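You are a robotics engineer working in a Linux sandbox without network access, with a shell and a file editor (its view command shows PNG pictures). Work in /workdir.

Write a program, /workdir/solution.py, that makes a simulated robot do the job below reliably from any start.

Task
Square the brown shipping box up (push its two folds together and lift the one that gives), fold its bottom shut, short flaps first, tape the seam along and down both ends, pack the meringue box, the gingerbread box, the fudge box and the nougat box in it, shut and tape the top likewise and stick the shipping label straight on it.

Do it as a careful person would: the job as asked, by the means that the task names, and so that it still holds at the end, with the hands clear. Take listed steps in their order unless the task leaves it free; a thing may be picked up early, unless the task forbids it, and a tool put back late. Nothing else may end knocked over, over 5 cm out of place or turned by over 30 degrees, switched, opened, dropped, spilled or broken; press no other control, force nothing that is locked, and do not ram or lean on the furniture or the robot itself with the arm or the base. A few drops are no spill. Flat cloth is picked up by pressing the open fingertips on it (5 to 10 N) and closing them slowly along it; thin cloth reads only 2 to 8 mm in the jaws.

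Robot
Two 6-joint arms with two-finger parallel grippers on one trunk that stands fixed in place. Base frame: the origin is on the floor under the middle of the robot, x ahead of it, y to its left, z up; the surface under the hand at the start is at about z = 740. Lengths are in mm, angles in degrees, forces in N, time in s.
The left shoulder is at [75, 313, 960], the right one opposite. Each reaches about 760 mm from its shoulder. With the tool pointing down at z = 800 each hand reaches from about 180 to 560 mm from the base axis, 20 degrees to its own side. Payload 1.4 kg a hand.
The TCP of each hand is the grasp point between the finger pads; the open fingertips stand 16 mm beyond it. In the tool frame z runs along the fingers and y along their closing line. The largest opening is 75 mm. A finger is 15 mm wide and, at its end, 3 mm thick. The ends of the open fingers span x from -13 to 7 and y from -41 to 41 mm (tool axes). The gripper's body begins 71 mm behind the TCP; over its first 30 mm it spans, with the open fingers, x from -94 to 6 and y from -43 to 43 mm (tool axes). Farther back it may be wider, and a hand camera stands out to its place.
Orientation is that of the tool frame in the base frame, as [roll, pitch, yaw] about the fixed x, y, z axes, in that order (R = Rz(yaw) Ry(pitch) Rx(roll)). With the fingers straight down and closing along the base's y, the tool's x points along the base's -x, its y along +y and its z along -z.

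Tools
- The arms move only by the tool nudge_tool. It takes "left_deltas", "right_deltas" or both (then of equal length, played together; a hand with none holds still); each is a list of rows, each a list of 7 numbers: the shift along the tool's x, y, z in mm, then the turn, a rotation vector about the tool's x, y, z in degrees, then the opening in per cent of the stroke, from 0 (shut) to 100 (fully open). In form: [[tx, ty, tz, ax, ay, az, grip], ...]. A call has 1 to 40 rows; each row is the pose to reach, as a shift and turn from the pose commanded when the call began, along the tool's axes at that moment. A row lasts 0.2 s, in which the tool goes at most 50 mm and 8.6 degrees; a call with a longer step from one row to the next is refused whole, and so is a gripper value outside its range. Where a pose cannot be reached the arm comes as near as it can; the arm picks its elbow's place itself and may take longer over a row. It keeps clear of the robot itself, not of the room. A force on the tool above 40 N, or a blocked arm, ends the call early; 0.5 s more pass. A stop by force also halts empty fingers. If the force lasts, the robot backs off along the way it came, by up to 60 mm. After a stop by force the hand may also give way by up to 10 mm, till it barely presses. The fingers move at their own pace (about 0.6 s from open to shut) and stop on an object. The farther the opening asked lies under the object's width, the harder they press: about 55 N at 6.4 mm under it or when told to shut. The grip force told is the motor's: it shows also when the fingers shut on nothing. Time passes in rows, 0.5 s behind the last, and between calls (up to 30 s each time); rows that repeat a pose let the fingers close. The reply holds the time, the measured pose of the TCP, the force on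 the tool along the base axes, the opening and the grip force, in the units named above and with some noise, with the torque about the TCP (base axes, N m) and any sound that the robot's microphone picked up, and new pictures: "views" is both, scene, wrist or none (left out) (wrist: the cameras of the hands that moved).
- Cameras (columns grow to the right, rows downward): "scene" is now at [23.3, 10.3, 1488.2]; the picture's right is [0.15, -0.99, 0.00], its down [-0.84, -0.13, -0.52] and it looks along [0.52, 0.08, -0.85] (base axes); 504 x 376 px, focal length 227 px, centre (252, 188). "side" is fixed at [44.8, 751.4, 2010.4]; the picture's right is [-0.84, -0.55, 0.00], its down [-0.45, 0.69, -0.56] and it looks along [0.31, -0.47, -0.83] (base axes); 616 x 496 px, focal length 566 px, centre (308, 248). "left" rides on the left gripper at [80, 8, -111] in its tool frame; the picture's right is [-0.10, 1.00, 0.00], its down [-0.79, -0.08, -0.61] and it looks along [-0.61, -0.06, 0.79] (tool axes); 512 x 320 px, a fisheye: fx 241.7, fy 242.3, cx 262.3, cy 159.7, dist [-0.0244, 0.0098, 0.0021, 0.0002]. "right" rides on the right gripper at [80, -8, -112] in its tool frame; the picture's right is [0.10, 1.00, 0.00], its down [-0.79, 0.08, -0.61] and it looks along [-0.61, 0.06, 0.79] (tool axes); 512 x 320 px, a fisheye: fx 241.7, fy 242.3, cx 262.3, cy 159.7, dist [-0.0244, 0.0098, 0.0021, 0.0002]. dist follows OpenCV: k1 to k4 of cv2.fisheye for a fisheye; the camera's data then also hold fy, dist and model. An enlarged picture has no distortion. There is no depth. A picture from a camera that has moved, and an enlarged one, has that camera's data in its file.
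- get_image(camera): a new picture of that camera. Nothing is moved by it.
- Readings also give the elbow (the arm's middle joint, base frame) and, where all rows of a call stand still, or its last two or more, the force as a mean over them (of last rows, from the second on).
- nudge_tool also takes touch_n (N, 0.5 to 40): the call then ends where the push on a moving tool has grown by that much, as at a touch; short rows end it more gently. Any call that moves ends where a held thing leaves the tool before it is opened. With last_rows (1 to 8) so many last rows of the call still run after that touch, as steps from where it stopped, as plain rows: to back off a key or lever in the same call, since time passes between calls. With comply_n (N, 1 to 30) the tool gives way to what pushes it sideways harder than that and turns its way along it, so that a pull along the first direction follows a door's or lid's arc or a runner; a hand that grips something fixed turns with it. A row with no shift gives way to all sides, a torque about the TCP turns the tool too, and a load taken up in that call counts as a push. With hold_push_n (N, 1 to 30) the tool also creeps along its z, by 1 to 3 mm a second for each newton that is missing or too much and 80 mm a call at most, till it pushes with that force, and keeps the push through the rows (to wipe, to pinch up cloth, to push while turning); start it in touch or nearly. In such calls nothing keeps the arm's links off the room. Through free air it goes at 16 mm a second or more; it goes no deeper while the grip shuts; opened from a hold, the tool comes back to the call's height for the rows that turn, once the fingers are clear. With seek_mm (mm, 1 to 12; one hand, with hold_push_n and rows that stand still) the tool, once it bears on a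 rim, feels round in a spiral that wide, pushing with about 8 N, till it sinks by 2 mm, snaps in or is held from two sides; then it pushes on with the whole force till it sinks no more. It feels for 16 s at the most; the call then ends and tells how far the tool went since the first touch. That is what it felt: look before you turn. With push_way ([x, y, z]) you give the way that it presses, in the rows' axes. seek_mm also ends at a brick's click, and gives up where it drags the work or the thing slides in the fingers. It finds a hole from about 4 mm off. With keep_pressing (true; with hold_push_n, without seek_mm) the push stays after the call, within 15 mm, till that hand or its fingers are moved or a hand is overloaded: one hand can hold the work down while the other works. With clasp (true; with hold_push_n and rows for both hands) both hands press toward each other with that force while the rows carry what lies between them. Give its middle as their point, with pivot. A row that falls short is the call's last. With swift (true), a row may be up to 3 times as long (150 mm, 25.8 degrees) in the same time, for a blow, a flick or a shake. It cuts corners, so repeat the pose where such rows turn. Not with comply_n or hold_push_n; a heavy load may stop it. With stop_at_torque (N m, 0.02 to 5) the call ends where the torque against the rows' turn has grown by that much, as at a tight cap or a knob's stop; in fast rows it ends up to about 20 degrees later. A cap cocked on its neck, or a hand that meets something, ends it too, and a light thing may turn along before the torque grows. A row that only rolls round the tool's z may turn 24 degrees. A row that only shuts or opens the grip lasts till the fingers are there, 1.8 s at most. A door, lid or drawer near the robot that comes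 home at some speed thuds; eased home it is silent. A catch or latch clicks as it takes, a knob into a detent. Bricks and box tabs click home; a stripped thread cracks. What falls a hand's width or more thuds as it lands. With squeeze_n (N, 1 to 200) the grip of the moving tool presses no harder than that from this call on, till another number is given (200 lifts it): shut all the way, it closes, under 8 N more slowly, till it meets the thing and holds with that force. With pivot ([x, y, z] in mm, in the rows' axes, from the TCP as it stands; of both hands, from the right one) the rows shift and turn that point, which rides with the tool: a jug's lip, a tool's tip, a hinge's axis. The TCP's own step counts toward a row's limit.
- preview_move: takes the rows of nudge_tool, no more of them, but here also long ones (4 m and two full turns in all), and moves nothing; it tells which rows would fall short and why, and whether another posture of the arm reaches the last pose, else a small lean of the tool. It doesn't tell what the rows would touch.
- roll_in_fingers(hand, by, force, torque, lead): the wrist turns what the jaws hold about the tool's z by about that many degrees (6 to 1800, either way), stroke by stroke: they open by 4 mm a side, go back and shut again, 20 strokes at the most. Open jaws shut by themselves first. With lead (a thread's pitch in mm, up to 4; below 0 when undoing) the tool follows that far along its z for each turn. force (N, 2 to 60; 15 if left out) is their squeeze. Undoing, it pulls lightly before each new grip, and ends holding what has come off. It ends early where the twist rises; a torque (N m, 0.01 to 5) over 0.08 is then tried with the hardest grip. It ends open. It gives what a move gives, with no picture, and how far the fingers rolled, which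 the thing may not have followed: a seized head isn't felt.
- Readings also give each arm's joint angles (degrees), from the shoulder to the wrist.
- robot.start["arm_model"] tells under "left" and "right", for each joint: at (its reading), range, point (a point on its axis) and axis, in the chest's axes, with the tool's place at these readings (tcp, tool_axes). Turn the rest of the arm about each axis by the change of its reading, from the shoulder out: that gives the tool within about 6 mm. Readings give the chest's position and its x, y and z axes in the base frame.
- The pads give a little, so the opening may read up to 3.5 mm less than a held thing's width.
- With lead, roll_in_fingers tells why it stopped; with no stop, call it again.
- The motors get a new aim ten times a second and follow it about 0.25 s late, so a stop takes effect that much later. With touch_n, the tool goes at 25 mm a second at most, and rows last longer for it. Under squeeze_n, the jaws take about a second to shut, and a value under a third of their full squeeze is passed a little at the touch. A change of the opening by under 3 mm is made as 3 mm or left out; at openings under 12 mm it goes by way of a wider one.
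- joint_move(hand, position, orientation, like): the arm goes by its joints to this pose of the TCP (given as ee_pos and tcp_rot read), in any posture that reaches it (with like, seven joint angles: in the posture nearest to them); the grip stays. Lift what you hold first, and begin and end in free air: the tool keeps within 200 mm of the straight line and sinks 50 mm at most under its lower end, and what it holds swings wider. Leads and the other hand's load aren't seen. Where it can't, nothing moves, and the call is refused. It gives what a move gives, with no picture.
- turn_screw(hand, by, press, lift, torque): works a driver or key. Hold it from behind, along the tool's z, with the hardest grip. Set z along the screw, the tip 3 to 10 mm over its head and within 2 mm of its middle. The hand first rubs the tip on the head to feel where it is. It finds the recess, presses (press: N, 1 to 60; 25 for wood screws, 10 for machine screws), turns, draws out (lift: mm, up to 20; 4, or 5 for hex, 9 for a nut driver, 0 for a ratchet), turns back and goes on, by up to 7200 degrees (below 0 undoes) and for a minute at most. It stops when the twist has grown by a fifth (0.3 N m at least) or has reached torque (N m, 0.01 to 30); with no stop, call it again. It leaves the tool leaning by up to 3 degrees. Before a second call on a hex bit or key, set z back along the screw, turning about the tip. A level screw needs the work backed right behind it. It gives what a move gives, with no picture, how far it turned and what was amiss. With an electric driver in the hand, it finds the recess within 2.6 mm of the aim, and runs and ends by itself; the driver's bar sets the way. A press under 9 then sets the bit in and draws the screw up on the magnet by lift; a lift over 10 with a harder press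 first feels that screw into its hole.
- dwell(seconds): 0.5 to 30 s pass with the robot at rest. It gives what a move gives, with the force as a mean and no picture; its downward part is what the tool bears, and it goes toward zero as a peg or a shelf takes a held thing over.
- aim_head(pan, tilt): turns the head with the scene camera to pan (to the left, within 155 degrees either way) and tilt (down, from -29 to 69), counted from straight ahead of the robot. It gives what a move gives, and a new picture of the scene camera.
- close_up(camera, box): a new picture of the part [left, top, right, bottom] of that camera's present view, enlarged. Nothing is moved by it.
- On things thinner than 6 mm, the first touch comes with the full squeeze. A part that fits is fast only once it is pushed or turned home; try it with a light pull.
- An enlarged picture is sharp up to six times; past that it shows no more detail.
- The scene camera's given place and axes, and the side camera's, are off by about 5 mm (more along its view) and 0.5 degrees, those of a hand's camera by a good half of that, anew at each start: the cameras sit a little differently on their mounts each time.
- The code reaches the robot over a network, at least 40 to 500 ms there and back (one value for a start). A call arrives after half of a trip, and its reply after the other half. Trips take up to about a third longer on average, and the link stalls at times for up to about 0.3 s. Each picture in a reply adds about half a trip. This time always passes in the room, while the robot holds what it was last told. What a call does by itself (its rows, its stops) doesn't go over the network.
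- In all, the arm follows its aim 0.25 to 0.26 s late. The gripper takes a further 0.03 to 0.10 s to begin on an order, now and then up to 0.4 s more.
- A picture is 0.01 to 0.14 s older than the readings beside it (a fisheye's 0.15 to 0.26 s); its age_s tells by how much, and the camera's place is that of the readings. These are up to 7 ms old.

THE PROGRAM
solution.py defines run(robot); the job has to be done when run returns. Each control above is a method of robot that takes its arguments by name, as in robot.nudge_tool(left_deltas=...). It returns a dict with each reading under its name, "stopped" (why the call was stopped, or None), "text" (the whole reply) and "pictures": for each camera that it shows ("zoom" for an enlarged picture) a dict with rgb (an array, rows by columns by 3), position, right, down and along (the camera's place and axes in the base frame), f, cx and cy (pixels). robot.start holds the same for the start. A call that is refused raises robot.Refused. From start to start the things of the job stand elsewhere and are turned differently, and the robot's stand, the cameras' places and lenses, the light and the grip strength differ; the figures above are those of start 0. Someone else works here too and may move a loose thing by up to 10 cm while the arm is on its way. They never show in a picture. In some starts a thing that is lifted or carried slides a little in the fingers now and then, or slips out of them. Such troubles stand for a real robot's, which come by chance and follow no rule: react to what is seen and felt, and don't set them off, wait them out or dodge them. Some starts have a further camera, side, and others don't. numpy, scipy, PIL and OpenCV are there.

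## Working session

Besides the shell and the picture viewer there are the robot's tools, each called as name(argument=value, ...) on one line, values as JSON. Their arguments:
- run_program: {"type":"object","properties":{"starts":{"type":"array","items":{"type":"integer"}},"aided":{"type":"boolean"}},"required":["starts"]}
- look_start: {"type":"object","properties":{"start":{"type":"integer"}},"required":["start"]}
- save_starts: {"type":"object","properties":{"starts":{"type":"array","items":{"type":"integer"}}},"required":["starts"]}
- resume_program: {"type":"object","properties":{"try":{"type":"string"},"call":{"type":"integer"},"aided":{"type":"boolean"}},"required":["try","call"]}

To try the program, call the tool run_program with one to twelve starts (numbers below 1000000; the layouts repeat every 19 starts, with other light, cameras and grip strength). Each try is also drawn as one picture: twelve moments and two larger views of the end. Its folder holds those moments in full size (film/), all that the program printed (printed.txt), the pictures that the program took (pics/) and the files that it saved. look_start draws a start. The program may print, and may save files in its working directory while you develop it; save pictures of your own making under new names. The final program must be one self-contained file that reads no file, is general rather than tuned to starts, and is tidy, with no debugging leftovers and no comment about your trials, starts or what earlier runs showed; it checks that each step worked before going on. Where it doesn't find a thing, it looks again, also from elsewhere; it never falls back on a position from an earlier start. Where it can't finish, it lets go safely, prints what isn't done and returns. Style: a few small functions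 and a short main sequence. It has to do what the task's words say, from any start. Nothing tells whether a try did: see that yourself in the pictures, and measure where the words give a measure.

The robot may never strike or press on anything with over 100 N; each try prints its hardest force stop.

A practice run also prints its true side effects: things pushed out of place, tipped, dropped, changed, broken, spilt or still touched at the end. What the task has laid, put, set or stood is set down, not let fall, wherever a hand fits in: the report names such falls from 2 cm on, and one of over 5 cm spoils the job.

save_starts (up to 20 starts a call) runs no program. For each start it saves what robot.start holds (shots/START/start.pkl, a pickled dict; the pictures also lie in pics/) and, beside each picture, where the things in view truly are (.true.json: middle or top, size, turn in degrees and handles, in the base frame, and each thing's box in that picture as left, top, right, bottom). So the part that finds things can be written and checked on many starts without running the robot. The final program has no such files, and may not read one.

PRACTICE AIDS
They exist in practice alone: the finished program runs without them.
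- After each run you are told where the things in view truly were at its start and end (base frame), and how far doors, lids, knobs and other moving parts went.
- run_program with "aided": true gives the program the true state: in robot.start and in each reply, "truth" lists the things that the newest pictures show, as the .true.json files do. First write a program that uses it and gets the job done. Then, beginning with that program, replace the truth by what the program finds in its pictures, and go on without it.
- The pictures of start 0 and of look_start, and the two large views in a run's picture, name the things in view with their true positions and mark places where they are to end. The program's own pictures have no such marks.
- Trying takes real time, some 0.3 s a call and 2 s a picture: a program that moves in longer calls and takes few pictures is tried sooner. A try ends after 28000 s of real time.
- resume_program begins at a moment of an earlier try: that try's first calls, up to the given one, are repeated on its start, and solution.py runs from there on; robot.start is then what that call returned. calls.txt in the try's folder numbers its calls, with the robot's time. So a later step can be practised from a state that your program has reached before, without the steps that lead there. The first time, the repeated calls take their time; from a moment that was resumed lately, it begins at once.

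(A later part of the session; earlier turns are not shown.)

```bash
cd /workdir; cat src/k_label.py src/m_main.py exp/dev.py mk.sh l.sh m.sh tools/dry.py tools/lay.py
```

```text
# ---------------------------------------------------------------- the label

def take_label(rig, spot):
    """Pinch the label's free end at a slant, in a grasp that also suits its spot, and peel it off the feeder."""
    def way(grasp):
        places = (-40, 35), (-35, -8), (0, -8), (0, 0), (3, 25), (10, 55), (-20, 100)
        return [label @ shift(x, 0, z) @ grasp for x, z in places]

    label = find(rig, LABEL)
    grasps = [hand((-41, 0, 12.5), 0, 30, roll) @ turn(Y, veer) for veer in (0, -15, 15, -30, 30) for roll in (-90, 90)]
    grasp = easiest(grasps, lambda grasp: rig.trouble("left", way(grasp) + [spot @ grasp], rig.around(LABEL, BOX), 42))
    above, before, under, on, *peeling = way(grasp)
    rig.grip({"left": 42})
    rig.travel({"left": above})
    rig.move({"left": before}, 80)
    confirm(rig, LABEL)
    rig.settle("left")
    rig.move({"left": under}, 30)
    rig.settle("left")
    rig.grip({"left": 14})
    rig.move({"left": on}, 30)
    rig.settle("left")
    rig.grip({"left": 0})
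    dev(rig, "pinch! %.1f" % rig.opening("left"), label[:3, 3], 110)
    rig.arms["left"].hold(LABEL, grasp, [(x, 0, 0, 38) for x in (-19, 19)])
    rig.move({"left": peeling}, 30)
    rig.park()
    if label_shows(rig, label, 25)[1] > 0.75:
        rig.arms["left"].hold()
        raise Miss("the label stayed on the feeder")


def label_shows(rig, guess, spread):
    """Where a label lies near a guess, and how well its edges show."""
    T, fit = locate(Edges(rig.look(guess[:3, 3], 110)), SHAPES[LABEL].lines, guess, (spread, spread, 0, 0, 0, 20))
    log("label", (inv(guess) @ T)[:3, 3], round(apart(T, guess)[1], 1), round(fit, 2))
    return T, fit


def lay_label(rig, label):
    """Lay the held label down, far end first, and press it on with the right hand's tips."""
    def held(x, z):
        return label @ shift(x, 0, z) @ grasp

    def dab(x):
        T = label @ hand((x, 0, 0), 60, 60)
        rig.ease({"right": [rig.goal("right"), shift(z=max(T[2, 3] + 16 - rig.goal("right")[2, 3], 0)) @ rig.goal("right")]})
        rig.move({"right": shift(z=14) @ T}, 80)
        rig.settle("right")
        rig.move({"right": T}, 30)
        rig.reach({"right": T}, {"right": -10 * Z})
        dev(rig, "dab", None, 110)

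    grasp = rig.arms["left"].grasp
    rig.grip({"right": 0})
    rig.travel({"left": held(22, 100)})
    confirm(rig, BOX)
    for x, z in ((22, 62), (19, 50), (10, 30), (3, 12), (0, 2)):
        rig.move({"left": held(x, z)}, 30)
        rig.settle("left")
    dev(rig, "laid!", None, 130)
    rig.travel({"right": label @ hand((38, 0, 60), 60, 60)})
    dab(38)
    dab(5)
    rig.grip({"left": 13})
    rig.arms["left"].hold()
    rig.move({"left": [held(-35, 4), held(-50, 70)]}, 30)
    rig.park("left")
    dab(-38)
    rig.ease({"right": [rig.goal("right"), shift(z=40) @ rig.goal("right")]})
    rig.park()


def stick_label(rig):
    """Stick the label on the left half of the top, along the seam."""
    middle_of_half = shift(SHORT / 2, 0, LID) @ turn(Z, -90)
    if rig.arms["left"].thing != LABEL:
        take_label(rig, rig.places[BOX] @ middle_of_half)
    lay_label(rig, find_box(rig, SHUT, SHUT)[0] @ middle_of_half)
    aimed = find_box(rig, SHUT, SHUT)[0] @ middle_of_half
    label, fit = label_shows(rig, aimed, 25)
    check(fit > 0.6 and apart(label, aimed)[1] < 8, "the label doesn't lie straight on the box")

# ---------------------------------------------------------------- the job

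def look_round(rig):
    """Park the arms, learn the head's height over the table from the flat box, and find the things."""
    for side in HANDS:
        rig.anchor(side)
    rig.swing(dict.fromkeys(HANDS, PARKED))
    rig.camera = rig.note(rig.robot.aim_head(pan=0, tilt=55))["pictures"]["scene"]
    bench, _ = find_lying(rig, (3,))
    shape = lying(2)
    seen, _ = locate(Edges(rig.look(bench[:3, 3], 165)), shape.lines, bench, (12, 12, 18, 1, 1, 1), shape.solids, rig.blocks())
    rig.camera_error = shift(z=TABLE - seen[2, 3]) @ rig.camera_error
    log("camera z", TABLE - seen[2, 3])
    for name in SHAPES:
        find(rig, name)


def closing(end, lower):
    return [(f"fold the {end}'s short flaps", fold_short, lower), (f"fold the {end}'s long flaps", fold_long, lower),
            (f"tape the {end}", tape, lower), ("put the tape gun back", put_gun)]


STEPS = [("find the things", look_round), *((f"calibrate the {side} arm", calibrate, side) for side in HANDS),
         ("square the box up", square_up), ("stand it bottom up", stand_up), *closing("bottom", OPEN),
         ("turn the box over", turn_over), *((f"pack the {name}", pack, name) for name in SWEETS),
         *closing("top", SHUT), ("stick the label on", stick_label)]


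TRIES = 4


def attempt(rig, step, *arguments):
    """Try a step up to four times, with the hands drawn back in between; returns what went wrong last, if it failed."""
    trouble = None
    for _ in range(TRIES):
        try:
            if trouble:
                rig.withdraw()
            step(rig, *arguments)
            return None
        except (Miss, rig.robot.Refused) as miss:
            log("MISS", step.__name__, miss)
            trouble = str(miss)
    return trouble


def run(robot):
    rig = Rig(robot)
    for i, (name, step, *arguments) in enumerate(STEPS):
        trouble = attempt(rig, step, *arguments)
        if trouble:
            attempt(rig, Rig.withdraw)
            if GUN in (arm.thing for arm in rig.arms.values()):
                attempt(rig, put_gun)
            print(f"Stopped, because {trouble}. Not done:", "; ".join(name for name, *_ in STEPS[i:]))
            return

# ---- dev helpers
import pickle,os,time as _time
np.set_printoptions(precision=1,suppress=True,linewidth=200)
LOG=open('log.txt','w');ALL=set();CUR=[''];NOPIC=[False]
def log(*a): print(*a,file=LOG,flush=True)
def things(r): return {t['name'].replace('brown shipping box','').strip():t for t in r.get('truth',[])}
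class Counted:
    def __init__(s,robot,n=0): s._r,s.n,s.start,s.Refused=robot,n,robot.start,robot.Refused
    def __getattr__(s,k):
        f=getattr(s._r,k)
        def g(**a):
            s.n+=1;r=f(**a)
            for l in r['text'].splitlines():
                if 'heard' in l and 'rip' not in l: log('  #%d'%s.n,l)
            return r
        return g
def dev(g,tag,P=None,rad=240):
    if NOPIC[0] or not('!' in tag or CUR[0] in ALL): return
    if BOX not in g.places: return
    if P is None: P=g.places[BOX][:3,3]*(1,1,0)+(0,0,850)
    p=g.side or g.camera;P=np.array(P,float);size=np.array(p['rgb'].shape[1::-1])
    half=np.minimum(size/size[1]*rad*scale(p,P),size/2).astype(int);m=np.clip(project(p,P),half,size-half).astype(int)
    r=g.robot.close_up(camera='side' if g.side else 'scene',box=np.r_[m-half,m+half].tolist())
    os.makedirs('s',exist_ok=True);im=r['pictures']['zoom']['rgb'][:,:,::-1].copy()
    cv2.putText(im,'%d %s'%(g.robot.n,tag),(4,22),0,.7,(0,255,255),2);cv2.imwrite('s/%04d.png'%g.robot.n,im)
    t=things(r)
    if g.arms['right'].thing==GUN:
        log('   gun',(g.pose('right')@inv(g.arms['right'].grasp))[:3,3],at(g.pose('right'),g.arms['right'].point),'box',g.places[BOX][:3,3],[{a:b for a,b in v.items() if a in('centre','top','handles','yaw','tilt')} for k,v in t.items() if 'gun' in k])
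    log('#%d'%g.robot.n,tag,'|',' '.join(f"{''.join(w[0] for w in k.split())}={v['now']:.0f}" for k,v in sorted(t.items()) if 'now' in v and abs(v['now'])>1.6),'| in',t.get('inside',{}).get('top'),t.get('inside',{}).get('yaw'),'| tips',g.pose('left')[:3,3],g.pose('right')[:3,3],'| F',np.round(g.last['left_force']).astype(int),np.round(g.last['right_force']).astype(int))
def save(g,name):
    os.makedirs('ck',exist_ok=True)
    pickle.dump(({n:(dict((k,tuple(s)) for k,s in v.items()) if n=='shapes' else v) for n,v in vars(g).items() if n not in('robot','arms')},{h:vars(a) for h,a in g.arms.items()},g.robot.n),open(f'ck/{name}.pkl','wb'))
def load(robot,path):
    G,A,n=pickle.load(open(path,'rb'))
    g=Rig.__new__(Rig);vars(g).update(G);g.robot=Counted(robot,n);g.arms={};g.shapes={k:Shape(*s) for k,s in g.shapes.items()}
    for h in A: g.arms[h]=Arm.__new__(Arm);vars(g.arms[h]).update(A[h])
    return g
UN=[0]
def unreach(*a):
    UN[0]+=1
    if UN[0]<4 or UN[0]%20==0: log('UNREACH',UN[0],*a)
_attempt,_Rig,_steps=attempt,Rig.__init__,list(STEPS)
def attempt(g,step,*a):
    i=next((i for i,s in enumerate(_steps) if s[1:]==(step,*a) and i>getattr(g,'done',-1)),None);CUR[0]=step.__name__;UN[0]=0
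    if i is not None: save(g,'%02d'%i)
    log('==',i,step.__name__,'call',g.robot.n,'t=%.0f'%g.last['time'],_time.strftime('%H:%M'))
    if i is not None and _time.time()>DEADLINE: log('DEADLINE');raise SystemExit
    r=_attempt(g,step,*a)
    if r: log('GAVE UP')
    if i is not None: g.done=i
    if i==len(_steps)-1 and not r: log('ALL DONE t=%.0f'%g.last['time'],_time.strftime('%H:%M'))
    return r
NO=int(os.getcwd().split('start')[-1].split('_')[0]) if 'start' in os.getcwd() else -1
_calibrate=calibrate
def calibrate(g,side):
    f='/workdir/cache/%d_%s.npy'%(NO,side)
    if os.path.exists(f): g.arms[side].error=np.load(f);return
    _calibrate(g,side);np.save(f,g.arms[side].error)
for _i in (1,2): _steps[_i]=(_steps[_i][0],calibrate,_steps[_i][2])
_withdraw=Rig.withdraw
def withdraw(g): dev(g,'miss!');_withdraw(g)
Rig.withdraw=withdraw
_run=run
def run(robot):
    global STEPS
    if RESUME:
        g=load(robot,'/workdir/runs/%s/ck/%02d.pkl'%RESUME);STEPS=_steps[RESUME[1]:LAST+1];Rig.__init__=lambda s,r:vars(s).update(vars(g))
    else:
        STEPS=_steps[:LAST+1];robot=Counted(robot)
        def init(s,r): _Rig(s,r);s.side=r.start['pictures'].get('side')
        Rig.__init__=init
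    _run(robot)
RESUME,LAST=None,99
def tries(n):
    global TRIES
    TRIES=n
#!/bin/bash
# [MIN=minutes] mk.sh ['python lines'] : dev build
cd /workdir; cat src/[a-y]_*.py exp/dev.py > solution.py; echo "DEADLINE=$(( $(date +%s) + 60*${MIN:-600} ))" >> solution.py; echo "$1" >> solution.py; python3 -m py_compile solution.py
#!/bin/bash
# l.sh RUN [grep-pattern] : condensed log
cd /workdir; for d in runs/$1*; do echo "### $d"; grep -E "${2:-^==|MISS|STOP|UNREACH|heard|DONE|route}" $d/log.txt | cut -c1-${W:-200}; tail -n 6 $d/printed.txt | cut -c1-200; done
#!/bin/bash
# m.sh RUN from to [cols height]: montage of dev shots between two call numbers
cd /workdir; d=$(ls -d runs/$1* | head -1); python3 tools/mont.py view/a.png ${4:-5} ${5:-300} $(for f in $d/s/*.png; do n=$((10#$(basename $f .png))); [ $n -ge $2 -a $n -le $3 ] && echo $f; done)
exec(open('/workdir/tools/lay.py').read())
import collections,inspect,os
GUNS={6:(389,-410,18),7:(387,-248,20),8:(486,-410,-6),9:(413,-232,-4),12:(420,-330,0),17:(505,-290,0)}
for n in range(114,124):
    s,r,z,w,q=pickle.load(open(f'/workdir/runs/085_start{n}/out.pkl','rb'))
    if n%19 in GUNS:
        G=locate(Edges(z[2]),SHAPES[GUN].lines,spot(z[2],SHAPES[GUN])[0][0],(8,8,0,0,0,8),SHAPES[GUN].solids)[0];GUNS[n%19]=(*G[:2,3],heading(G[:3,0]))
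EASEL=670
def layout(n):
    T=truth(n);L={}
    for k in SWEETS: L[k]=shift(*T[k]['centre'][:2],TABLE)@turn(Z,T[k]['yaw'])
    L[LABEL]=shift(*T[LABEL]['centre'])@turn(Z,T[LABEL]['yaw']+90)
    g=GUNS.get(n) or (*T['red tape gun']['handles'][0][:2],T['red tape gun']['yaw'])
    L[GUN]=shift(*g[:2],TABLE+29)@turn(Z,g[2]);return L
def dev(*a): pass
def unreach(*a): pass
def check(*a): pass
def confirm(*a): pass
def find(rig,name): return rig.places[name]
def find_lying(rig,skews):
    if skews==SKEWS: return rig.places[BOX],(90 if rig.erected else 3)
    if skews[0]==55: rig.erected=True
    return rig.places[BOX],skews[0]
def find_box(rig,lower,*ups):
    upper=ups[0] if len(ups)!=2 else ups[1] if ups[1] in(HALF,CREASED) else ups[0]
    S=rig.places[BOX]@shift(z=TABLE+(LID if lower==SHUT else BRIM)-rig.places[BOX][2,3])
    return rig.remember(BOX,S,None,[box_room(upper)]),upper
def see_gun(rig,side): return rig.pose(side)@inv(rig.arms[side].grasp)
def tape_gaps(*a): return 0
def label_shows(rig,g,s): return g,0.7
class Dry(Rig):
    def __init__(s,n):
        s.robot=type('R',(),{'start':START});Rig.__init__(s,s.robot);s.erected=False;s.worst={};s.step='';s.notes=[]
        for a in s.arms.values(): a.read=a.goal=a.told=PARKED.copy()
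        for k,T in layout(n).items(): s.remember(k,T,SHAPES[k])
        s.remember(BOX,bench(n),lying(3))
    def rest(s,*a): pass
    def settle(s,*a): pass
    def bear(s,p,f): s.move(p);return dict.fromkeys(p,np.eye(4))
    def touch(s,p): s.move(p);return dict.fromkeys(p,1)
    def grip(s,o,squeeze=0):
        for h,v in o.items(): s.arms[h].grip=v/.75
    def bad(s,k,v,lim):
        if v<lim:
            f=[f for f in inspect.stack(0) if 'src/' in f.filename and 'c_robot' not in f.filename][0]
            key=(s.step,k)
            if v<s.worst.get(key,(99,))[0]: s.worst[key]=(v,f'{f.function}:{f.lineno}')
    def play(s,commands,**o):
        for i in range(len(next(iter(commands.values())))):
            for h in commands: s.arms[h].read=QS[h].pop(0)
            B={h:a.balls(a.read) for h,a in s.arms.items()}
            for h in commands:
                a=s.arms[h];b=B[h]
                for k,bl in s.rooms.items():
                    if k not in(BOX,a.thing,s.target) or 0: s.bad(h[0]+'-'+k[:3],clearance(b,bl),6)
                s.bad(h[0]+'-easel',clearance(b,[block(shift(EASEL,0,TABLE)@turn(Y,30),(0,-450,0),(300,450,300))]),0)
                s.bad(h[0]+'-trunk',clearance(b[13:],TRUNK),5)
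                s.bad(h[0]+'-limit',np.minimum(a.read-a.limits[0],a.limits[1]-a.read).min(),2)
                s.bad(h[0]+'-table',(b[:,2]-b[:,3])[:len(b)-len(a.held)].min()-TABLE,-16)
            l,r=(B[h][:len(B[h])-len(s.arms[h].held)] for h in HANDS)
            s.bad('arms',(np.linalg.norm(l[:,None,:3]-r[:,:3],axis=2)-l[:,3:]-r[:,3]).min(),10)
        for h in commands: s.arms[h].told=commands[h][-1]
QS={h:[] for h in HANDS};RIG=[None]
_cmd,_solve=Arm.command,Arm.solve
def command(a,q):
    QS['left' if a is RIG[0].arms['left'] else 'right'].append(q);return _cmd(a,q)
Arm.command=command
def unreach(side,miss,*q):
    RIG[0].bad(side[0]+'-reach',-(q[1] if miss=='travel' else miss),-1)
def log(*a):
    if not isinstance(a[0],str): return
    if a[0]=='room': RIG[0].notes.append(str(a[1:]))
    if a[0]=='easiest' and a[-1]>float(os.environ.get('E',12)): RIG[0].notes.append('%s %s %.0f'%(RIG[0].step,*a[2:]))
def dry(n,steps):
    g=RIG[0]=Dry(n)
    for i,(name,step,*a) in enumerate(STEPS):
        if i<3 or i>max(steps): continue
        g.step='%d%s'%(i,step.__name__[:6]);g.target={pack:a and a[0],stick_label:LABEL,tape:GUN,put_gun:GUN}.get(step)
        if i in steps: step(g,*a)
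        else:
            if step==square_up: g.remember(BOX,g.places[BOX]@shift(y=-146),lying(90))
            elif step==pack: g.rooms.pop(a[0])
            elif step!=put_gun: g.remember(BOX,station(g,*(TAPING if step in(fold_long,tape,turn_over) else FOLDING)),None,[box_room()])
    return g
if __name__=='__main__' and len(sys.argv)>1:
    for n in eval(sys.argv[1]):
        g=dry(n,eval(sys.argv[2]) if len(sys.argv)>2 else range(30))
        print(n,'; '.join(f'{s} {k} {v:.0f} {w}' for (s,k),(v,w) in g.worst.items()),g.notes or '',flush=True)
exec(open('/workdir/tools/v.py').read())
def log(*a): pass
FL={0:(466,5,-29),1:(478,100,0),2:(366,55,7),3:(444,-25,11),4:(378,-50,0),5:(374,-71,28),6:(359,-114,-29),7:(514,104,-13),8:(426,-157,13),9:(438,53,-34),10:(271,66,8),11:(428,50,0),12:(447,-40,16),13:(347,32,-1),14:(466,-9,17),15:(428,50,0),16:(486,-31,-4),17:(469,-58,16),18:(378,50,0)}
def truth(n):
    T={}
    for f in glob.glob(f'/workdir/shots/{n}/pics/*.true.json'):
        d=json.load(open(f))
        for t in (d if isinstance(d,list) else d['things']): T[t['name']]=t
    return T
START=pickle.load(open('/workdir/shots/1/start.pkl','rb'))
ARM={h:Arm(START,h) for h in HANDS}
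def bench(n): return shift(*FL[n][:2],TABLE)@turn(Z,FL[n][2])
```

```bash
cd /workdir; for d in runs/093_start*; do echo "### $d"; grep -E "^at|^sunk|^bear|MISS|held|th115|^search|pinned" $d/log.txt | head -32 | cut -c1-230; done
```

```text
### runs/093_start10
search 3 [270.2  66.4 740. ] 8.5 0.29 0.95 3:1.29
search 3 [271.8  67.3 740. ] 8.6 0.39 0.9 3:1.39
search 3 [270.1  66.5 740. ] 8.5 0.32 0.95 3:1.32
search 3 [267.6  66.5 740. ] 8.3 0.32 0.94 3:1.32 11:1.21 30:1.17
search 3 [384.7  38.5 740. ] 16.6 0.39 0.95 3:1.39
search 3 [434.1  35.1 740. ] 1.4 0.49 0.92 3:1.49
at [ 8.2 -2.6 -2.7]
sunk 7.727385448336236
bear {'left': array([-3.2,  1.7, -3.4])}
bear {'right': array([-3.1, 13.5,  2.6])}
#92 held! | bw=178 lw=2 rw=2 | in [422.0, 142.0, 824.0] -96.0 | tips [312.3  91.9 741. ] [394.5 -62.7 867.6] | F [-4  0 14] [ 0 -1 -5]
search 3 [453.  57. 740.] -5.8 0.5 0.91 3:1.50 7:1.36 12:1.26
MISS square_up the folds stay flat
search 3 [453.1  57.2 740. ] -5.8 0.5 0.92 3:1.50 11:1.27 20:1.15
search 3 [439.3  33.  740. ] -3.1 0.49 0.93 3:1.49
at [ 4.4 -0.4 -5.1]
sunk 7.184424976339756
bear {'left': array([-1.7, -0.6, -2.2])}
bear {'right': array([ 0.4, -2.6,  0.3])}
#151 held! | bw=136 lw=44 rw=44 | in [422.0, 113.0, 823.0] -95.0 | tips [327.9  98.1 743.9] [397.4 -92.7 853.3] | F [-2  1 13] [ 1 -3 -4]
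search 17 [455.1  28.6 740. ] -4.8 0.52 0.91 17:1.51 12:1.42 7:1.36
bear {'left': array([-0.9, -2.3,  0.7]), 'right': array([ 8.2,  3.3, 11.2])}
search 55 [452.1  22.3 740. ] -5.6 0.48 0.93 55:1.48 45:1.32 17:1.00
#188 held! | bw=45 lw=135 rw=135 | in [406.0, -34.0, 823.0] -95.0 | tips [254.4 475.7 999.7] [441.6 -15.7 865.4] | F [3 3 2] [-5 -6  7]
search 96 [ 437.4 -124.1  740. ] -6.0 0.52 0.87 96:1.52 90:1.51 84:1.46
search 96 [ 439.2 -124.8  740. ] -5.4 0.52 0.88 96:1.52 90:1.51 84:1.45
search (0, 0, 0, 0) [402.3  -4.5 871. ] 14.7 0.54 0.87 (0, 0, 0, 0):1.54
search (0, 0, 0, 0) [402.4  -4.7 871. ] 14.7 0.54 0.88 (0, 0, 0, 0):1.54 (0, 81, 0, 81):1.43
#244 held! | bw=91 lbf=135 lw=89 rbf=133 rw=89 | in [407.0, -3.0, 916.0] -75.0 | tips [381.4  58.9 875.8] [417.9 -68.7 876.8] | F [ 1 -3  5] [2 5 6]
search (0, 81, 0, 81) [404.7  -3.9 871. ] 14.1 0.58 0.91 (0, 81, 0, 81):1.58 (0, 0, 0, 0):1.30
search (0, 81, 0, 81) [404.9  -4.1 871. ] 14.2 0.58 0.91 (0, 81, 0, 81):1.58 (0, 86, 48, 86):1.31 (44, 88, 52, 88):1.19
search (0, 86, 48, 86) [405.2  -4.7 871. ] 13.5 0.48 0.89 (0, 86, 48, 86):1.48 (0, 81, 0, 81):1.31
### runs/093_start14
search 3 [457.2  -9.6 740. ] 16.2 0.41 0.86 3:1.41
search 3 [460.6  -9.  740. ] 16.0 0.48 0.91 3:1.48 11:1.25 20:1.11
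search 3 [445.9  -3.4 740. ] 11.9 0.46 0.9 3:1.46
search 3 [440.3  -1.  740. ] 9.6 0.46 0.9 3:1.46
at [ 5.2 -2.  -3.5]
sunk 7.981438292859821
bear {'left': array([-1.5, -0.8, -1.2])}
bear {'right': array([-4.3,  2.6,  1. ])}
#86 held! | bw=132 lw=48 rw=48 | in [396.0, 70.0, 823.0] -81.0 | tips [312.6  32.9 743.9] [ 418.2 -125.2  860.2] | F [-3  4 13] [ 1 -4 -4]
search 17 [447.9  -0.4 740. ] 8.7 0.47 0.92 17:1.45 12:1.35 23:1.29
bear {'left': array([ 1.7, -1.6,  0.2]), 'right': array([-0.6,  6. ,  0.5])}
search 55 [447.2  -1.9 740. ] 8.3 0.5 0.93 55:1.50 45:1.27 17:1.02
#122 held! | bw=45 lw=135 | in [413.0, -63.0, 823.0] -83.0 | tips [ 265.5  491.3 1003.8] [415.8 -55.5 849.3] | F [ 1  0 -3] [ 3 -3 11]
search 96 [ 462.3 -144.5  740. ] 6.3 0.51 0.9 96:1.51 90:1.51 84:1.35
search 90 [ 460.  -128.5  740. ] 6.2 0.56 0.9 90:1.56 96:1.51 84:1.36
search (0, 0, 0, 0) [406.9  -1.  871. ] 25.5 0.22 0.36 (0, 0, 0, 0):1.22
search (0, 0, 0, 0) [371.2   0.9 871. ] 28.9 0.22 0.35 (0, 0, 0, 0):1.22
search (0, 0, 0, 0) [368.8  -4.  871. ] 28.7 0.19 0.4 (0, 0, 0, 0):1.19
MISS stand_up the box can't be made out
search 90 [467.7 -80.1 740. ] 14.7 0.29 0.44 90:1.29 84:1.18 96:1.16
search 90 [469.3 -79.4 740. ] 15.0 0.34 0.4 90:1.34 96:1.21 84:1.15
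search 90 [467.4 -80.1 740. ] 15.1 0.31 0.43 90:1.31 84:1.21 96:1.15
MISS stand_up the box can't be made out
### runs/093_start15
search 3 [425.5  57.9 740. ] -0.1 0.48 0.92 3:1.48
search 3 [424.6  57.8 740. ] -0.2 0.48 0.91 3:1.48 11:1.27 20:1.14
at [ 5.5 -1.7 -3.3]
sunk 7.8802381907879635
bear {'left': array([-4.3,  1.4, -3.7])}
bear {'right': array([-1.4, 11.3,  3.2])}
#47 held! | bw=178 lw=2 rw=2 | in [411.0, 154.0, 824.0] -96.0 | tips [302.6 118.2 741.5] [383.6 -42.2 863.7] | F [ 0  0 12] [ 0 -1 -5]
search 3 [442.2  77.1 740. ] -6.7 0.48 0.92 3:1.48 7:1.36 12:1.23
MISS square_up the folds stay flat
search 3 [442.3  77.  740. ] -6.8 0.48 0.92 3:1.48 11:1.26 20:1.12
search 3 [431.3  42.4 740. ] -8.9 0.47 0.93 3:1.47
at [ 5.2 -2.9 -3.3]
sunk 7.521720740045112
bear {'left': array([-2.8, -1.3, -1.9])}
bear {'right': array([-2.8, 11.8,  3.1])}
#106 held! | bw=178 lw=2 rw=2 | in [436.0, 141.0, 824.0] -105.0 | tips [319.3 117.3 741.2] [372.8 -47.5 864.1] | F [-1  0 12] [ 0 -1 -5]
search 3 [453.5  59.  740. ] -15.7 0.5 0.92 3:1.50 7:1.37 12:1.27
MISS square_up the folds stay flat
### runs/093_start17
search 3 [469.3 -61.7 740. ] 15.6 0.47 0.89 3:1.47
search 3 [469.  -61.7 740. ] 15.0 0.48 0.83 3:1.48
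search 3 [469.4 -61.5 740. ] 15.7 0.47 0.91 3:1.47
search 3 [466.5 -60.9 740. ] 15.7 0.47 0.87 3:1.47 11:1.24 20:1.10
search 3 [436.9 -63.8 740. ] 4.8 0.47 0.87 3:1.47
search 3 [439. -63. 740.] -4.2 0.47 0.87 3:1.47
at [10.9 -5.   0.2]
sunk 1.855349598829548
at [18.2 -4.3 -4. ]
sunk 7.486492346818181
bear {'left': array([-1.4, -0.7, -2.6])}
bear {'right': array([-0.6,  2.4,  0.6])}
#91 held! | bw=132 lw=48 rw=48 | in [425.0, 19.0, 824.0] -96.0 | tips [333.7   0.  741.6] [ 393.7 -181.6  860.6] | F [-4  4 14] [ 2 -3 -5]
search 17 [459.2 -68.5 740. ] -6.3 0.48 0.89 17:1.46 12:1.32 23:1.30
bear {'left': array([-0.5, -1.9,  0.8]), 'right': array([-2.2,  6.9, -2.3])}
search 55 [458.6 -70.5 740. ] -6.7 0.47 0.91 55:1.47 45:1.26 17:1.06
#130 held! | bw=45 lw=135 rw=135 | in [410.0, -113.0, 823.0] -99.0 | tips [266.6 465.9 997.3] [ 436.6 -114.2  850.2] | F [3 1 2] [ 0 -3 12]
search 96 [ 438.2 -209.7  740. ] -9.1 0.48 0.89 96:1.48 84:1.48 90:1.47
search 96 [ 437.9 -209.6  740. ] -9.1 0.48 0.88 96:1.48 90:1.47 84:1.43
search (0, 0, 0, 0) [410.5 -11.9 871. ] 11.1 0.33 0.72 (0, 0, 0, 0):1.33
search (0, 0, 0, 0) [409.1 -10.8 871. ] 11.1 0.44 0.65 (0, 0, 0, 0):1.44
search (0, 0, 0, 0) [409.9 -11.  871. ] 10.8 0.33 0.7 (0, 0, 0, 0):1.33
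MISS stand_up the box can't be made out
search 90 [451.5 -88.5 740. ] 11.2 0.24 0.73 90:1.24 84:1.24 96:1.15
search 84 [451.7 -75.2 740. ] 12.4 0.34 0.64 84:1.34 90:1.29 96:1.25
search 84 [464.6 -70.3 740. ] 10.7 0.25 0.73 84:1.25 90:1.24 96:1.17
MISS stand_up the box can't be made out
```

```bash
cd /workdir; sed -n '/== 7 tape/,$p' runs/093_start10/log.txt | cut -c1-190 | head -110
```

```text
== 7 tape call 324 t=600 16:24
search (44, 88, 52, 88) [443.4  -5.3 871. ] 67.6 0.53 0.88 (44, 88, 52, 88):1.53 (90, 90, 90, 90):1.42
flaps (39, 88, 54, 88) [443.5  -5.4 871. ] 67.5 0.58
easiest 0 -5 0.0
found tape gun [ 342.4 -278.5  769. ] -3.8 0.72 0.84
easiest 0  0.0
confirm tape gun [-0.4 -3. ] 0.82 [-0.6 -3.1] 0.82
see gun right [-7.1  2.   0.2] [-0.   0.5 -3.7] 0.8
see gun right [-3.7  1.9 -1.1] [-0.   0.6 -1.4] 0.83
STOP None ["right hand out of reach, approached as far as the arm can: row 1 (row 1: the arm can't take that pose from this posture; short by 0.0 mm and 5.0 degrees)"]
see gun left [ 4.8 -0.3  2.3] [-0.  -1.2 -1.3] 0.78
see gun right [-5.8  4.8 -1.9] [ 0.   0.2 -4.5] 0.8
route right 9 (0, 23) 66.76489885749905 18.96891137211037
confirm shipping box [0.9 1.1] 0.52 [0.9 1. ] 0.52
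   gun [ 647.7  -92.9 1165.5] [597.8 -68.1 940.8] box [443.5  -5.4 871. ] [{'centre': [659.0, -97.0, 1072.0], 'yaw': 90.0, 'tilt': 91, 'handles': [[643.0, -92.0, 1166.0]]}]
#398 shut! -3.1 | bbf=90 bw=91 fbf=89 lbf=90 lw=89 rbf=90 | in [447.0, 3.0, 916.0] -23.0 | tips [363.9  22.4 920.4] [ 645.9  -82.7 1114.9] | F [-2 -2 24] [-12  -1  -6]
[-144.  -68.   97.    0.    0.] [-146.4   -1.7  -67.3] trim [ 0.9  0.7 -1. ] 0 0 L [81.6  5.4 -2.6] [ 6.  1. 22.] [-3. -1. -1.]
   gun [ 633.6  -84.3 1080. ] [579.5 -59.9 856.2] box [443.5  -5.4 871. ] [{'centre': [645.0, -89.0, 986.0], 'yaw': 140.0, 'tilt': 90, 'handles': [[631.0, -84.0, 1079.0]]}]
#404 before! | bbf=90 bw=91 fbf=90 lbf=90 lw=89 rbf=90 rw=89 | in [447.0, 3.0, 916.0] -23.0 | tips [366.1  20.8 920.9] [ 630.8  -74.1 1029.5] | F [-6  2 22] [ 3  0 -1]
[-126.  -68.   97.    2.    0.] [-110.8    1.1  -70.9] trim [0.  1.1 2.6] 0 0 L [81.6  5.3 -2.6] [ 7.  0. 22.] [-8. -3. -7.]
[-126.  -68.   97.    4.    0.] [-108.4   -0.6  -67.2] trim [-0.   1.2  2.5] 0 0 L [81.6  5.3 -2.6] [ 6.  1. 21.] [-13.  -5.  -5.]
[-126.  -68.   97.    6.    0.] [-106.7   -1.   -67.3] trim [-0.   1.3  2.5] 0 0 L [81.6  5.2 -2.6] [ 6.  1. 22.] [-9. -2. -6.]
[-126.  -68.   97.    9.    0.] [-104.1   -0.9  -67.8] trim [-0.   1.5  2.5] 0 0 L [81.6  5.2 -2.6] [ 6.  1. 23.] [-13.  -4.  -6.]
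[-115.8  -57.    97.     9.     0. ] [-101.7   -0.2  -54.9] trim [-0.   1.4  2.3] 0 0 L [81.7  5.5 -2.6] [ 5.  1. 21.] [-19.  -5.  -6.]
[-115.8  -46.    97.     9.     0. ] [-101.9    0.4  -48.3] trim [0.  1.4 2.5] 0 0 L [82.1  5.4 -2.7] [ 7.  1. 22.] [ -7.   0. -11.]
[-115.8  -35.    97.     9.     0. ] [-102.5    0.8  -36.1] trim [0.  1.4 2.6] 1 0 L [82.1  5.4 -2.7] [ 7.  1. 21.] [ -7.   1. -11.]
[-115.8  -24.    97.     9.     0. ] [-102.3   -0.1  -25.7] trim [0.  1.5 2.8] 2 0 L [82.1  5.4 -2.7] [ 6.  0. 22.] [ -7.   0. -10.]
[-115.8  -13.    97.     9.     0. ] [-102.3   -0.2  -13.4] trim [0.  1.5 2.9] 2 0 L [82.1  5.3 -2.7] [ 6.  1. 22.] [ -7.   1. -10.]
   gun [ 605.4  -70.4 1130.1] [538.2 -44.4 910.1] box [443.5  -5.4 871. ] [{'centre': [615.0, -77.0, 1035.0], 'yaw': 158.0, 'tilt': 90, 'handles': [[605.0, -72.0, 1130.0]]}]
#417 wall1! | bbf=90 bw=91 fbf=90 lbf=90 lw=89 rbf=90 | in [447.0, 3.0, 916.0] -23.0 | tips [365.6  21.1 920.8] [ 599.5  -59.7 1080. ] | F [-6  1 22] [  6  -3 -10]
[-115.8   -8.    97.     5.     0. ] [-105.1   -0.9   -1.6] trim [-0.   1.   0.2] 2 0 L [82.1  5.3 -2.7] [ 6.  1. 22.] [-5.  1. -8.]
[-116.8   -6.    97.     0.     0. ] [-112.1    0.7   -2.3] trim [-0.   0.7 -0.2] 2 0 L [82.1  5.3 -2.7] [ 6.  1. 22.] [ 4.  2. -7.]
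[-117.8   20.    97.     0.     0. ] [-117.4   -0.4   18.4] trim [-0.   0.8 -0. ] 2 0 L [81.6  5.5 -2.2] [ 7.  1. 21.] [ 1.  0. -9.]
[-88.8  18.   97.    0.    0. ] [-98.2  -2.   18.4] trim [2.  1.4 0.3] 2 0 L [81.4  4.7 -2.2] [ 5.  1. 21.] [-8. -4. -3.]
[-88.8  12.   97.    0.    2. ] [-99.   -3.4  14.8] trim [4.2 3.3 0. ] 3 0 L [82.8  5.6  0.1] [ 0.  2. 18.] [-7. -2. -0.]
[-88.8  12.   97.    0.    6. ] [-101.6    5.1   -3.5] trim [ 5.8  1.5 -0. ] 4 0 L [82.8  5.6  0.1] [ 1.  2. 19.] [-2.  2. -3.]
[-88.8  12.   97.    0.   11. ] [-99.9   6.1 -24.6] trim [ 4.8 -3.6 -0. ] 4 0 L [84.1  5.3 -0. ] [-0.  1. 18.] [-5.  3. -1.]
[-87.   12.   93.2   0.   11. ] [-100.     5.3  -42.1] trim [ 4.5 -3.9 -0. ] 4 0 L [84.1  5.3 -0. ] [-1.  2. 19.] [-17.  -5.  -3.]
[-75.   12.   89.4   0.   11. ] [-96.8   6.5 -39.9] trim [ 4.4 -4.1  0. ] 4 0 L [86.4  5.3 -0. ] [ 1.  2. 19.] [-16.  -5.  -4.]
[-63.   12.   85.6   0.   11. ] [-90.2   8.5 -35.7] trim [ 4.3 -4.2  0. ] 4 0 L [91.2  4.7  0.6] [ 3.  0. 20.] [-16.  -5.  -3.]
[-51.   12.   81.8   0.   11. ] [-82.6  10.6 -29.6] trim [ 4.2 -4.3  0. ] 4 0 L [98.1  3.6  0.7] [ 4. -0. 22.] [-16.  -4.  -2.]
[-39.  12.  78.   0.  11.] [-73.6  10.2 -21. ] trim [ 4.3 -4.2  0. ] 4 0 L [106.3   2.1   0.7] [ 6.  0. 23.] [-16.  -5.  -1.]
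   gun [ 487.2  -20.8 1132. ] [507.6 -43.  902.5] box [443.5  -5.4 871. ] [{'centre': [531.0, -47.0, 1051.0], 'yaw': -33.0, 'tilt': 87, 'handles': [[487.0, -20.0, 1130.0]]}]
#446 mid! | bbf=90 bw=91 fbf=90 lbf=90 lw=89 rbf=90 rw=89 | in [424.0, 13.0, 928.0] -25.0 | tips [344.5  33.2 924.2] [ 501.1  -21.5 1082.3] | F [-5  2 23] [17 -2 -1]
  #447 heard: snap
[-27.   12.   74.2   0.   11. ] [ 55.6  31.4 -61.4] trim [-1.  -5.9 -0. ] 4 1 L [ 355.7 -372.2   77. ] [-0.  1.  2.] [-6. -6. -4.]
[-15.   12.   70.8   0.   11. ] [ 22.3  26.9 -53.3] trim [-2.  -5.7 -0. ] 4 1 L [ 356.2 -372.5   76.6] [-0.  1.  2.] [-6. -6. -2.]
[-3.  12.  67.9  0.  11. ] [ 24.8  30.3 -56.1] trim [-2.2 -5.6 -0. ] 4 1 L [ 356.2 -372.5   76.6] [-1.  2.  2.] [-7. -6. -2.]
[ 9. 12. 65.  0. 11.] [ 36.4  31.7 -56.3] trim [-2.4 -5.5 -0. ] 4 1 L [ 356.2 -372.5   76.6] [-1.  1.  2.] [-5. -7. -2.]
[21. 12. 62.  0. 11.] [ 42.   34.5 -57.1] trim [-2.3 -5.5 -0. ] 4 1 L [ 355.9 -372.4   76.6] [0. 2. 2.] [-6. -7. -1.]
[33.  12.  59.1  0.  11. ] [ 43.7  34.  -52.4] trim [-2.2 -5.6 -0. ] 4 1 L [ 355.9 -372.4   76.6] [-0.  1.  2.] [-7. -6. -2.]
[45.  12.  56.2  0.  11. ] [ 48.3  31.6 -45.3] trim [-2.2 -5.6 -0. ] 4 1 L [ 356.1 -372.    76.2] [-1.  1.  2.] [-7. -7. -1.]
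[57.  12.  53.9  0.  11. ] [ 51.7  30.2 -38.6] trim [-1.9 -5.7 -0. ] 4 1 L [ 356.1 -372.    76.2] [-1.  2.  2.] [-7. -6. -2.]
[69. 12. 52.  0. 11.] [ 58.3  26.8 -32.5] trim [-1.7 -5.8 -0. ] 4 1 L [ 356.5 -372.2   76.2] [-1.  2.  2.] [-8. -7. -1.]
[81. 12. 50.  0. 11.] [ 66.6  23.2 -22.7] trim [-1.3 -5.8 -0. ] 4 1 L [ 356.5 -372.2   76.2] [-1.  2.  2.] [-7. -8. -1.]
[93.  12.  48.1  0.  11. ] [ 73.1  22.1 -17.5] trim [-0.8 -5.9 -0. ] 4 1 L [ 356.5 -372.2   76.2] [-1.  1.  2.] [-9. -7. -1.]
bear {'left': array([ -1.5,  13. , -29. ])}
[105.  12.  47.   0.  11.] [ 74.6  26.4 -13.1] trim [ 0.1 -6.  -0. ] 4 1 L [ 32.2 -82.7 -66.4] [-5.  1.  1.] [-10.  -5.   1.]
[106.  13.  47.   0.   0.] [110.7  -1.7  18.9] trim [ 1.9  3.7 -0. ] 4 1 L [ 32.7 -82.4 -66.7] [-5.  1.  2.] [-1. -6. -2.]
[140.  14.  47.   0.   0.] [141.    4.2   9.3] trim [0.6 1.4 0.1] 4 1 L [ 64.6 -86.5 -81.8] [2. 1. 2.] [-1.  4. -4.]
[138. -15.  47.   0.   0.] [136.1  -7.2  -3.2] trim [ 1.1  2.2 -2.6] 4 1 L [ 65.1 -86.5 -82.1] [3. 0. 1.] [1. 1. 4.]
[126. -15.  47.  -2.   0.] [120.8   9.9 -28.3] trim [-0.  -3.  -2.4] 4 1 L [ 65.3 -86.6 -82.8] [3. 1. 2.] [ 0.  1. -4.]
[126. -15.  47.  -4.   0.] [117.    2.5 -16.2] trim [-0. -5. -3.] 4 1 L [ 65.3 -86.6 -82.8] [3. 1. 3.] [-1.  0. -5.]
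[126. -15.  47.  -6.   0.] [107.1   2.7  -9.8] trim [-0.  -5.  -3.3] 4 1 L [ 66.1 -86.5 -83.8] [ 3. -0.  1.] [ 1.  0. -3.]
[126. -15.  47.  -9.   0.] [85.7 12.6 -4.4] trim [-0.  -5.  -3.4] 4 1 L [ 66.1 -86.5 -83.8] [ 2. -0.  2.] [ 1.  0. -5.]
   gun [ 228.4   81.8 1098. ] [359.5  15.7 919.1] box [443.5  -5.4 871. ] [{'centre': [301.0, 49.0, 1049.0], 'yaw': -27.0, 'tilt': 90, 'handles': [[225.0, 87.0, 1090.0]]}]
#499 slides! | bbf=90 bw=92 fbf=89 lbf=90 rbf=90 rw=88 | in [277.0, 149.0, 916.0] 4.0 | tips [415.5  99.8 839.7] [ 265.3   72.  1063.2] | F [-2  1  2] [-1  0 -5]
MISS tape the box slides away from the roller
   gun [ 186.1  100.7 1106.2] [310.   52.9 916.6] box [443.5  -5.4 871. ] [{'centre': [261.0, 74.0, 1050.0], 'yaw': -22.0, 'tilt': 91, 'handles': [[184.0, 105.0, 1097.0]]}]
#501 miss! | bbf=90 bw=92 fbf=89 lbf=90 rbf=90 rw=88 | in [276.0, 155.0, 916.0] 5.0 | tips [415.5  99.8 839.7] [ 221.3   95.2 1068.8] | F [-2  0  2] [-1 -7 -6]
UNREACH 1 left 0 [ 21.   46.1  47.1  88.5  67.9 -12.5]
UNREACH 2 left 0 [ 21.   47.   42.8  91.9  67.9 -12.5]
UNREACH 3 left 0 [ 21.   48.4  37.6  95.7  67.9 -12.5]
search (90, 90, 90, 90) [277.  155.8 871. ] 95.9 0.32 0.96 (90, 90, 90, 90):1.32 (44, 88, 52, 88):1.04
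search (90, 90, 90, 90) [279.8 156.4 871. ] 95.9 0.58 0.89 (90, 90, 90, 90):1.58 (44, 88, 52, 88):1.38
search (90, 90, 90, 90) [279.6 156.3 871. ] 95.9 0.54 0.94 (90, 90, 90, 90):1.54 (44, 88, 52, 88):1.25
flaps (90, 90, 90, 90) [279.7 156.3 871. ] 95.9 0.55
easiest 0 -5 0.0
see gun right [ 5.3 -0.9 -0.1] [-0.   0.3  6.2] 0.8
confirm shipping box [-0.8  6.9] 0.5 [-0.8  6.7] 0.49
   gun [ 498.8  177.2 1170.9] [442.3 174.1 946.4] box [279.7 156.3 871. ] [{'centre': [503.0, 177.0, 1078.0], 'yaw': -174.0, 'tilt': 90, 'handles': [[497.0, 177.0, 1173.0]]}]
#528 shut! -2.0 | bbf=90 btf=-3 bw=92 fbf=90 lbf=90 lw=88 rbf=90 | in [276.0, 152.0, 916.0] 5.0 | tips [186.4 154.8 921.5] [ 488.7  184.4 1126.1] | F [-4  2 26] [-10  -9  -8]
[-144.  -68.   97.    0.    0.] [-145.2   -2.5  -68.7] trim [0.3 0.7 2. ] 4 1 L [91.3 -5.6  0.5] [ 2. -5. 17.] [-14.  -7.  -6.]
   gun [ 487.3  178.4 1077.4] [423.8 173.7 854.8] box [279.7 156.3 871. ] [{'centre': [491.0, 177.0, 982.0], 'yaw': -171.0, 'tilt': 89, 'handles': [[488.0, 178.0, 1077.0]]}]
#533 before! | bbf=90 bw=92 fbf=90 lbf=90 lw=88 rbf=90 rw=88 | in [276.0, 151.0, 916.0] 5.0 | tips [188.3 152.5 924. ] [ 475.8  185.3 1033. ] | F [-3  5 17] [13  8 -6]
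[-126.  -68.   97.    2.    0.] [-127.6   -0.   -64.7] trim [0.  0.6 1.6] 0 0 L [91.5 -6.   0.4] [ 3. -4. 17.] [-16.  -6.  -5.]
[-126.  -68.   97.    4.    0.] [-126.9    0.   -64.4] trim [-0.   0.4  1.2] 0 0 L [91.5 -6.   0.4] [ 3. -5. 18.] [-15.  -5.  -5.]
[-126.  -68.   97.    6.    0.] [-125.    -0.3  -64.9] trim [-0.   0.4  0.9] 0 0 L [91.5 -6.   0.4] [ 3. -5. 18.] [-14.  -4.  -6.]
[-126.  -68.   97.    9.    0.] [-121.5   -1.3  -65.6] trim [-0.   0.5  0.7] 0 0 L [91.5 -6.   0.4] [ 3. -4. 18.] [-18.  -5.  -3.]
[-133.2  -57.    97.     9.     0. ] [-121.2    0.7  -55.9] trim [-0.   0.3  0.6] 0 0 L [91.8 -5.8  0.4] [ 3. -3. 18.] [ 6.  6. -7.]
[-133.2  -46.    97.     9.     0. ] [-121.6    0.5  -49.2] trim [0.  0.4 0.9] 0 0 L [91.8 -5.8  0.4] [ 3. -5. 17.] [-2.  3. -9.]
[-133.2  -35.    97.     9.     0. ] [-121.5    0.6  -37. ] trim [0.  0.3 1.1] 1 0 L [92.1 -5.7  0.3] [ 4. -4. 18.] [-3.  1. -9.]
[-133.2  -24.    97.     9.     0. ] [-120.5    1.1  -29.7] trim [0.  0.4 1.6] 2 0 L [92.3 -6.1  0.3] [ 3. -4. 17.] [ -5.   1. -10.]
[-133.2  -13.    97.     9.     0. ] [-120.8    0.7  -18.9] trim [0.  0.5 2.2] 2 0 L [92.4 -5.6  0.4] [ 3. -4. 17.] [ -6.   1. -10.]
   gun [ 471.9  178.5 1124.4] [399.9 168.1 904.6] box [279.7 156.3 871. ] [{'centre': [477.0, 175.0, 1029.0], 'yaw': -165.0, 'tilt': 88, 'handles': [[475.0, 177.0, 1124.0]]}]
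#543 wall1! | bbf=90 btf=-3 bw=92 fbf=90 lbf=90 lw=88 rbf=90 | in [275.0, 151.0, 917.0] 6.0 | tips [187.2 152.4 923.9] [ 458.6  184.2 1080.3] | F [-4  3 17] [  6   0 -10]
[-133.2   -8.    97.     5.     0. ] [-125.     0.6   -7. ] trim [-0.   0.4  2.1] 2 0 L [91.6 -5.5  0.6] [ 3. -4. 17.] [ -2.   0. -10.]
[-134.2   -6.    97.     0.     0. ] [-130.8    1.7   -5.8] trim [0.  0.1 2. ] 2 0 L [91.6 -5.5  0.6] [ 3. -4. 17.] [-0. -1. -6.]
[-135.2   20.    97.     0.     0. ] [-133.4    0.7   31.7] trim [-0.3 -1.  -3. ] 2 0 L [91.4 -5.7  0.3] [ 3. -3. 17.] [ 1.  1. -0.]
[-106.2   18.    97.     0.     0. ] [-86.9  -3.4  17.2] trim [1.6 1.  0.8] 3 0 L [91.4 -5.7  0.3] [ 3. -4. 17.] [-9. -4. -4.]
[-106.2   12.    97.     0.     2. ] [-100.    -0.1   16.1] trim [-1.2  2.3 -0. ] 4 0 L [93.  -4.6  0.9] [-1. -2. 13.] [-9. -6.  2.]
[-106.2   12.    97.     0.     6. ] [-103.2    0.2   14. ] trim [-1.6  2.3 -0. ] 5 0 L [93.  -4.6  0.9] [-1. -2. 13.] [-9. -7.  5.]
[-106.2   12.    97.     0.    11. ] [-103.3    0.9   12.2] trim [-1.7  2.2 -0. ] 5 0 L [93.1 -4.   0.9] [-1. -3. 12.] [-3. -3.  7.]
[-87.   12.   93.2   0.   11. ] [-101.2    3.3   12.7] trim [-1.   1.5  0. ] 5 0 L [93.1 -4.   0.9] [-1. -3. 13.] [-8. -4.  8.]
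[-75.   12.   89.4   0.   11. ] [-98.5   3.9  12.7] trim [0.3 0.7 0. ] 5 0 L [93.1 -4.   0.9] [-1. -3. 13.] [-8. -2.  8.]
[-63.   12.   85.6   0.   11. ] [-79.1   0.4  13.5] trim [1.2 0.7 0. ] 6 0 L [93.1 -4.   0.9] [-0. -3. 13.] [-7. -3.  8.]
[-51.   12.   81.8   0.   11. ] [-54.8  -1.2  13.7] trim [1.4 1.  0. ] 7 0 L [93.1 -4.   0.9] [-0. -1. 13.] [-7. -3.  8.]
[-39.  12.  78.   0.  11.] [-38.8  -0.5  13.8] trim [1.4 1.1 0. ] 8 0 L [93.1 -4.   0.9] [-1. -2. 13.] [-6. -4.  8.]
   gun [ 305.8  157.7 1168.5] [318.3 160.9 937.3] box [279.7 156.3 871. ] [{'centre': [339.0, 162.0, 1084.0], 'yaw': 7.0, 'tilt': 90, 'handles': [[305.0, 158.0, 1172.0]]}]
#567 mid! | bbf=90 btf=-3 bw=92 fbf=90 lbf=90 lw=88 rbf=90 | in [276.0, 150.0, 916.0] 6.0 | tips [186.7 150.7 924.4] [ 309.4  166.1 1123. ] | F [ 1  2 13] [6 4 8]
```

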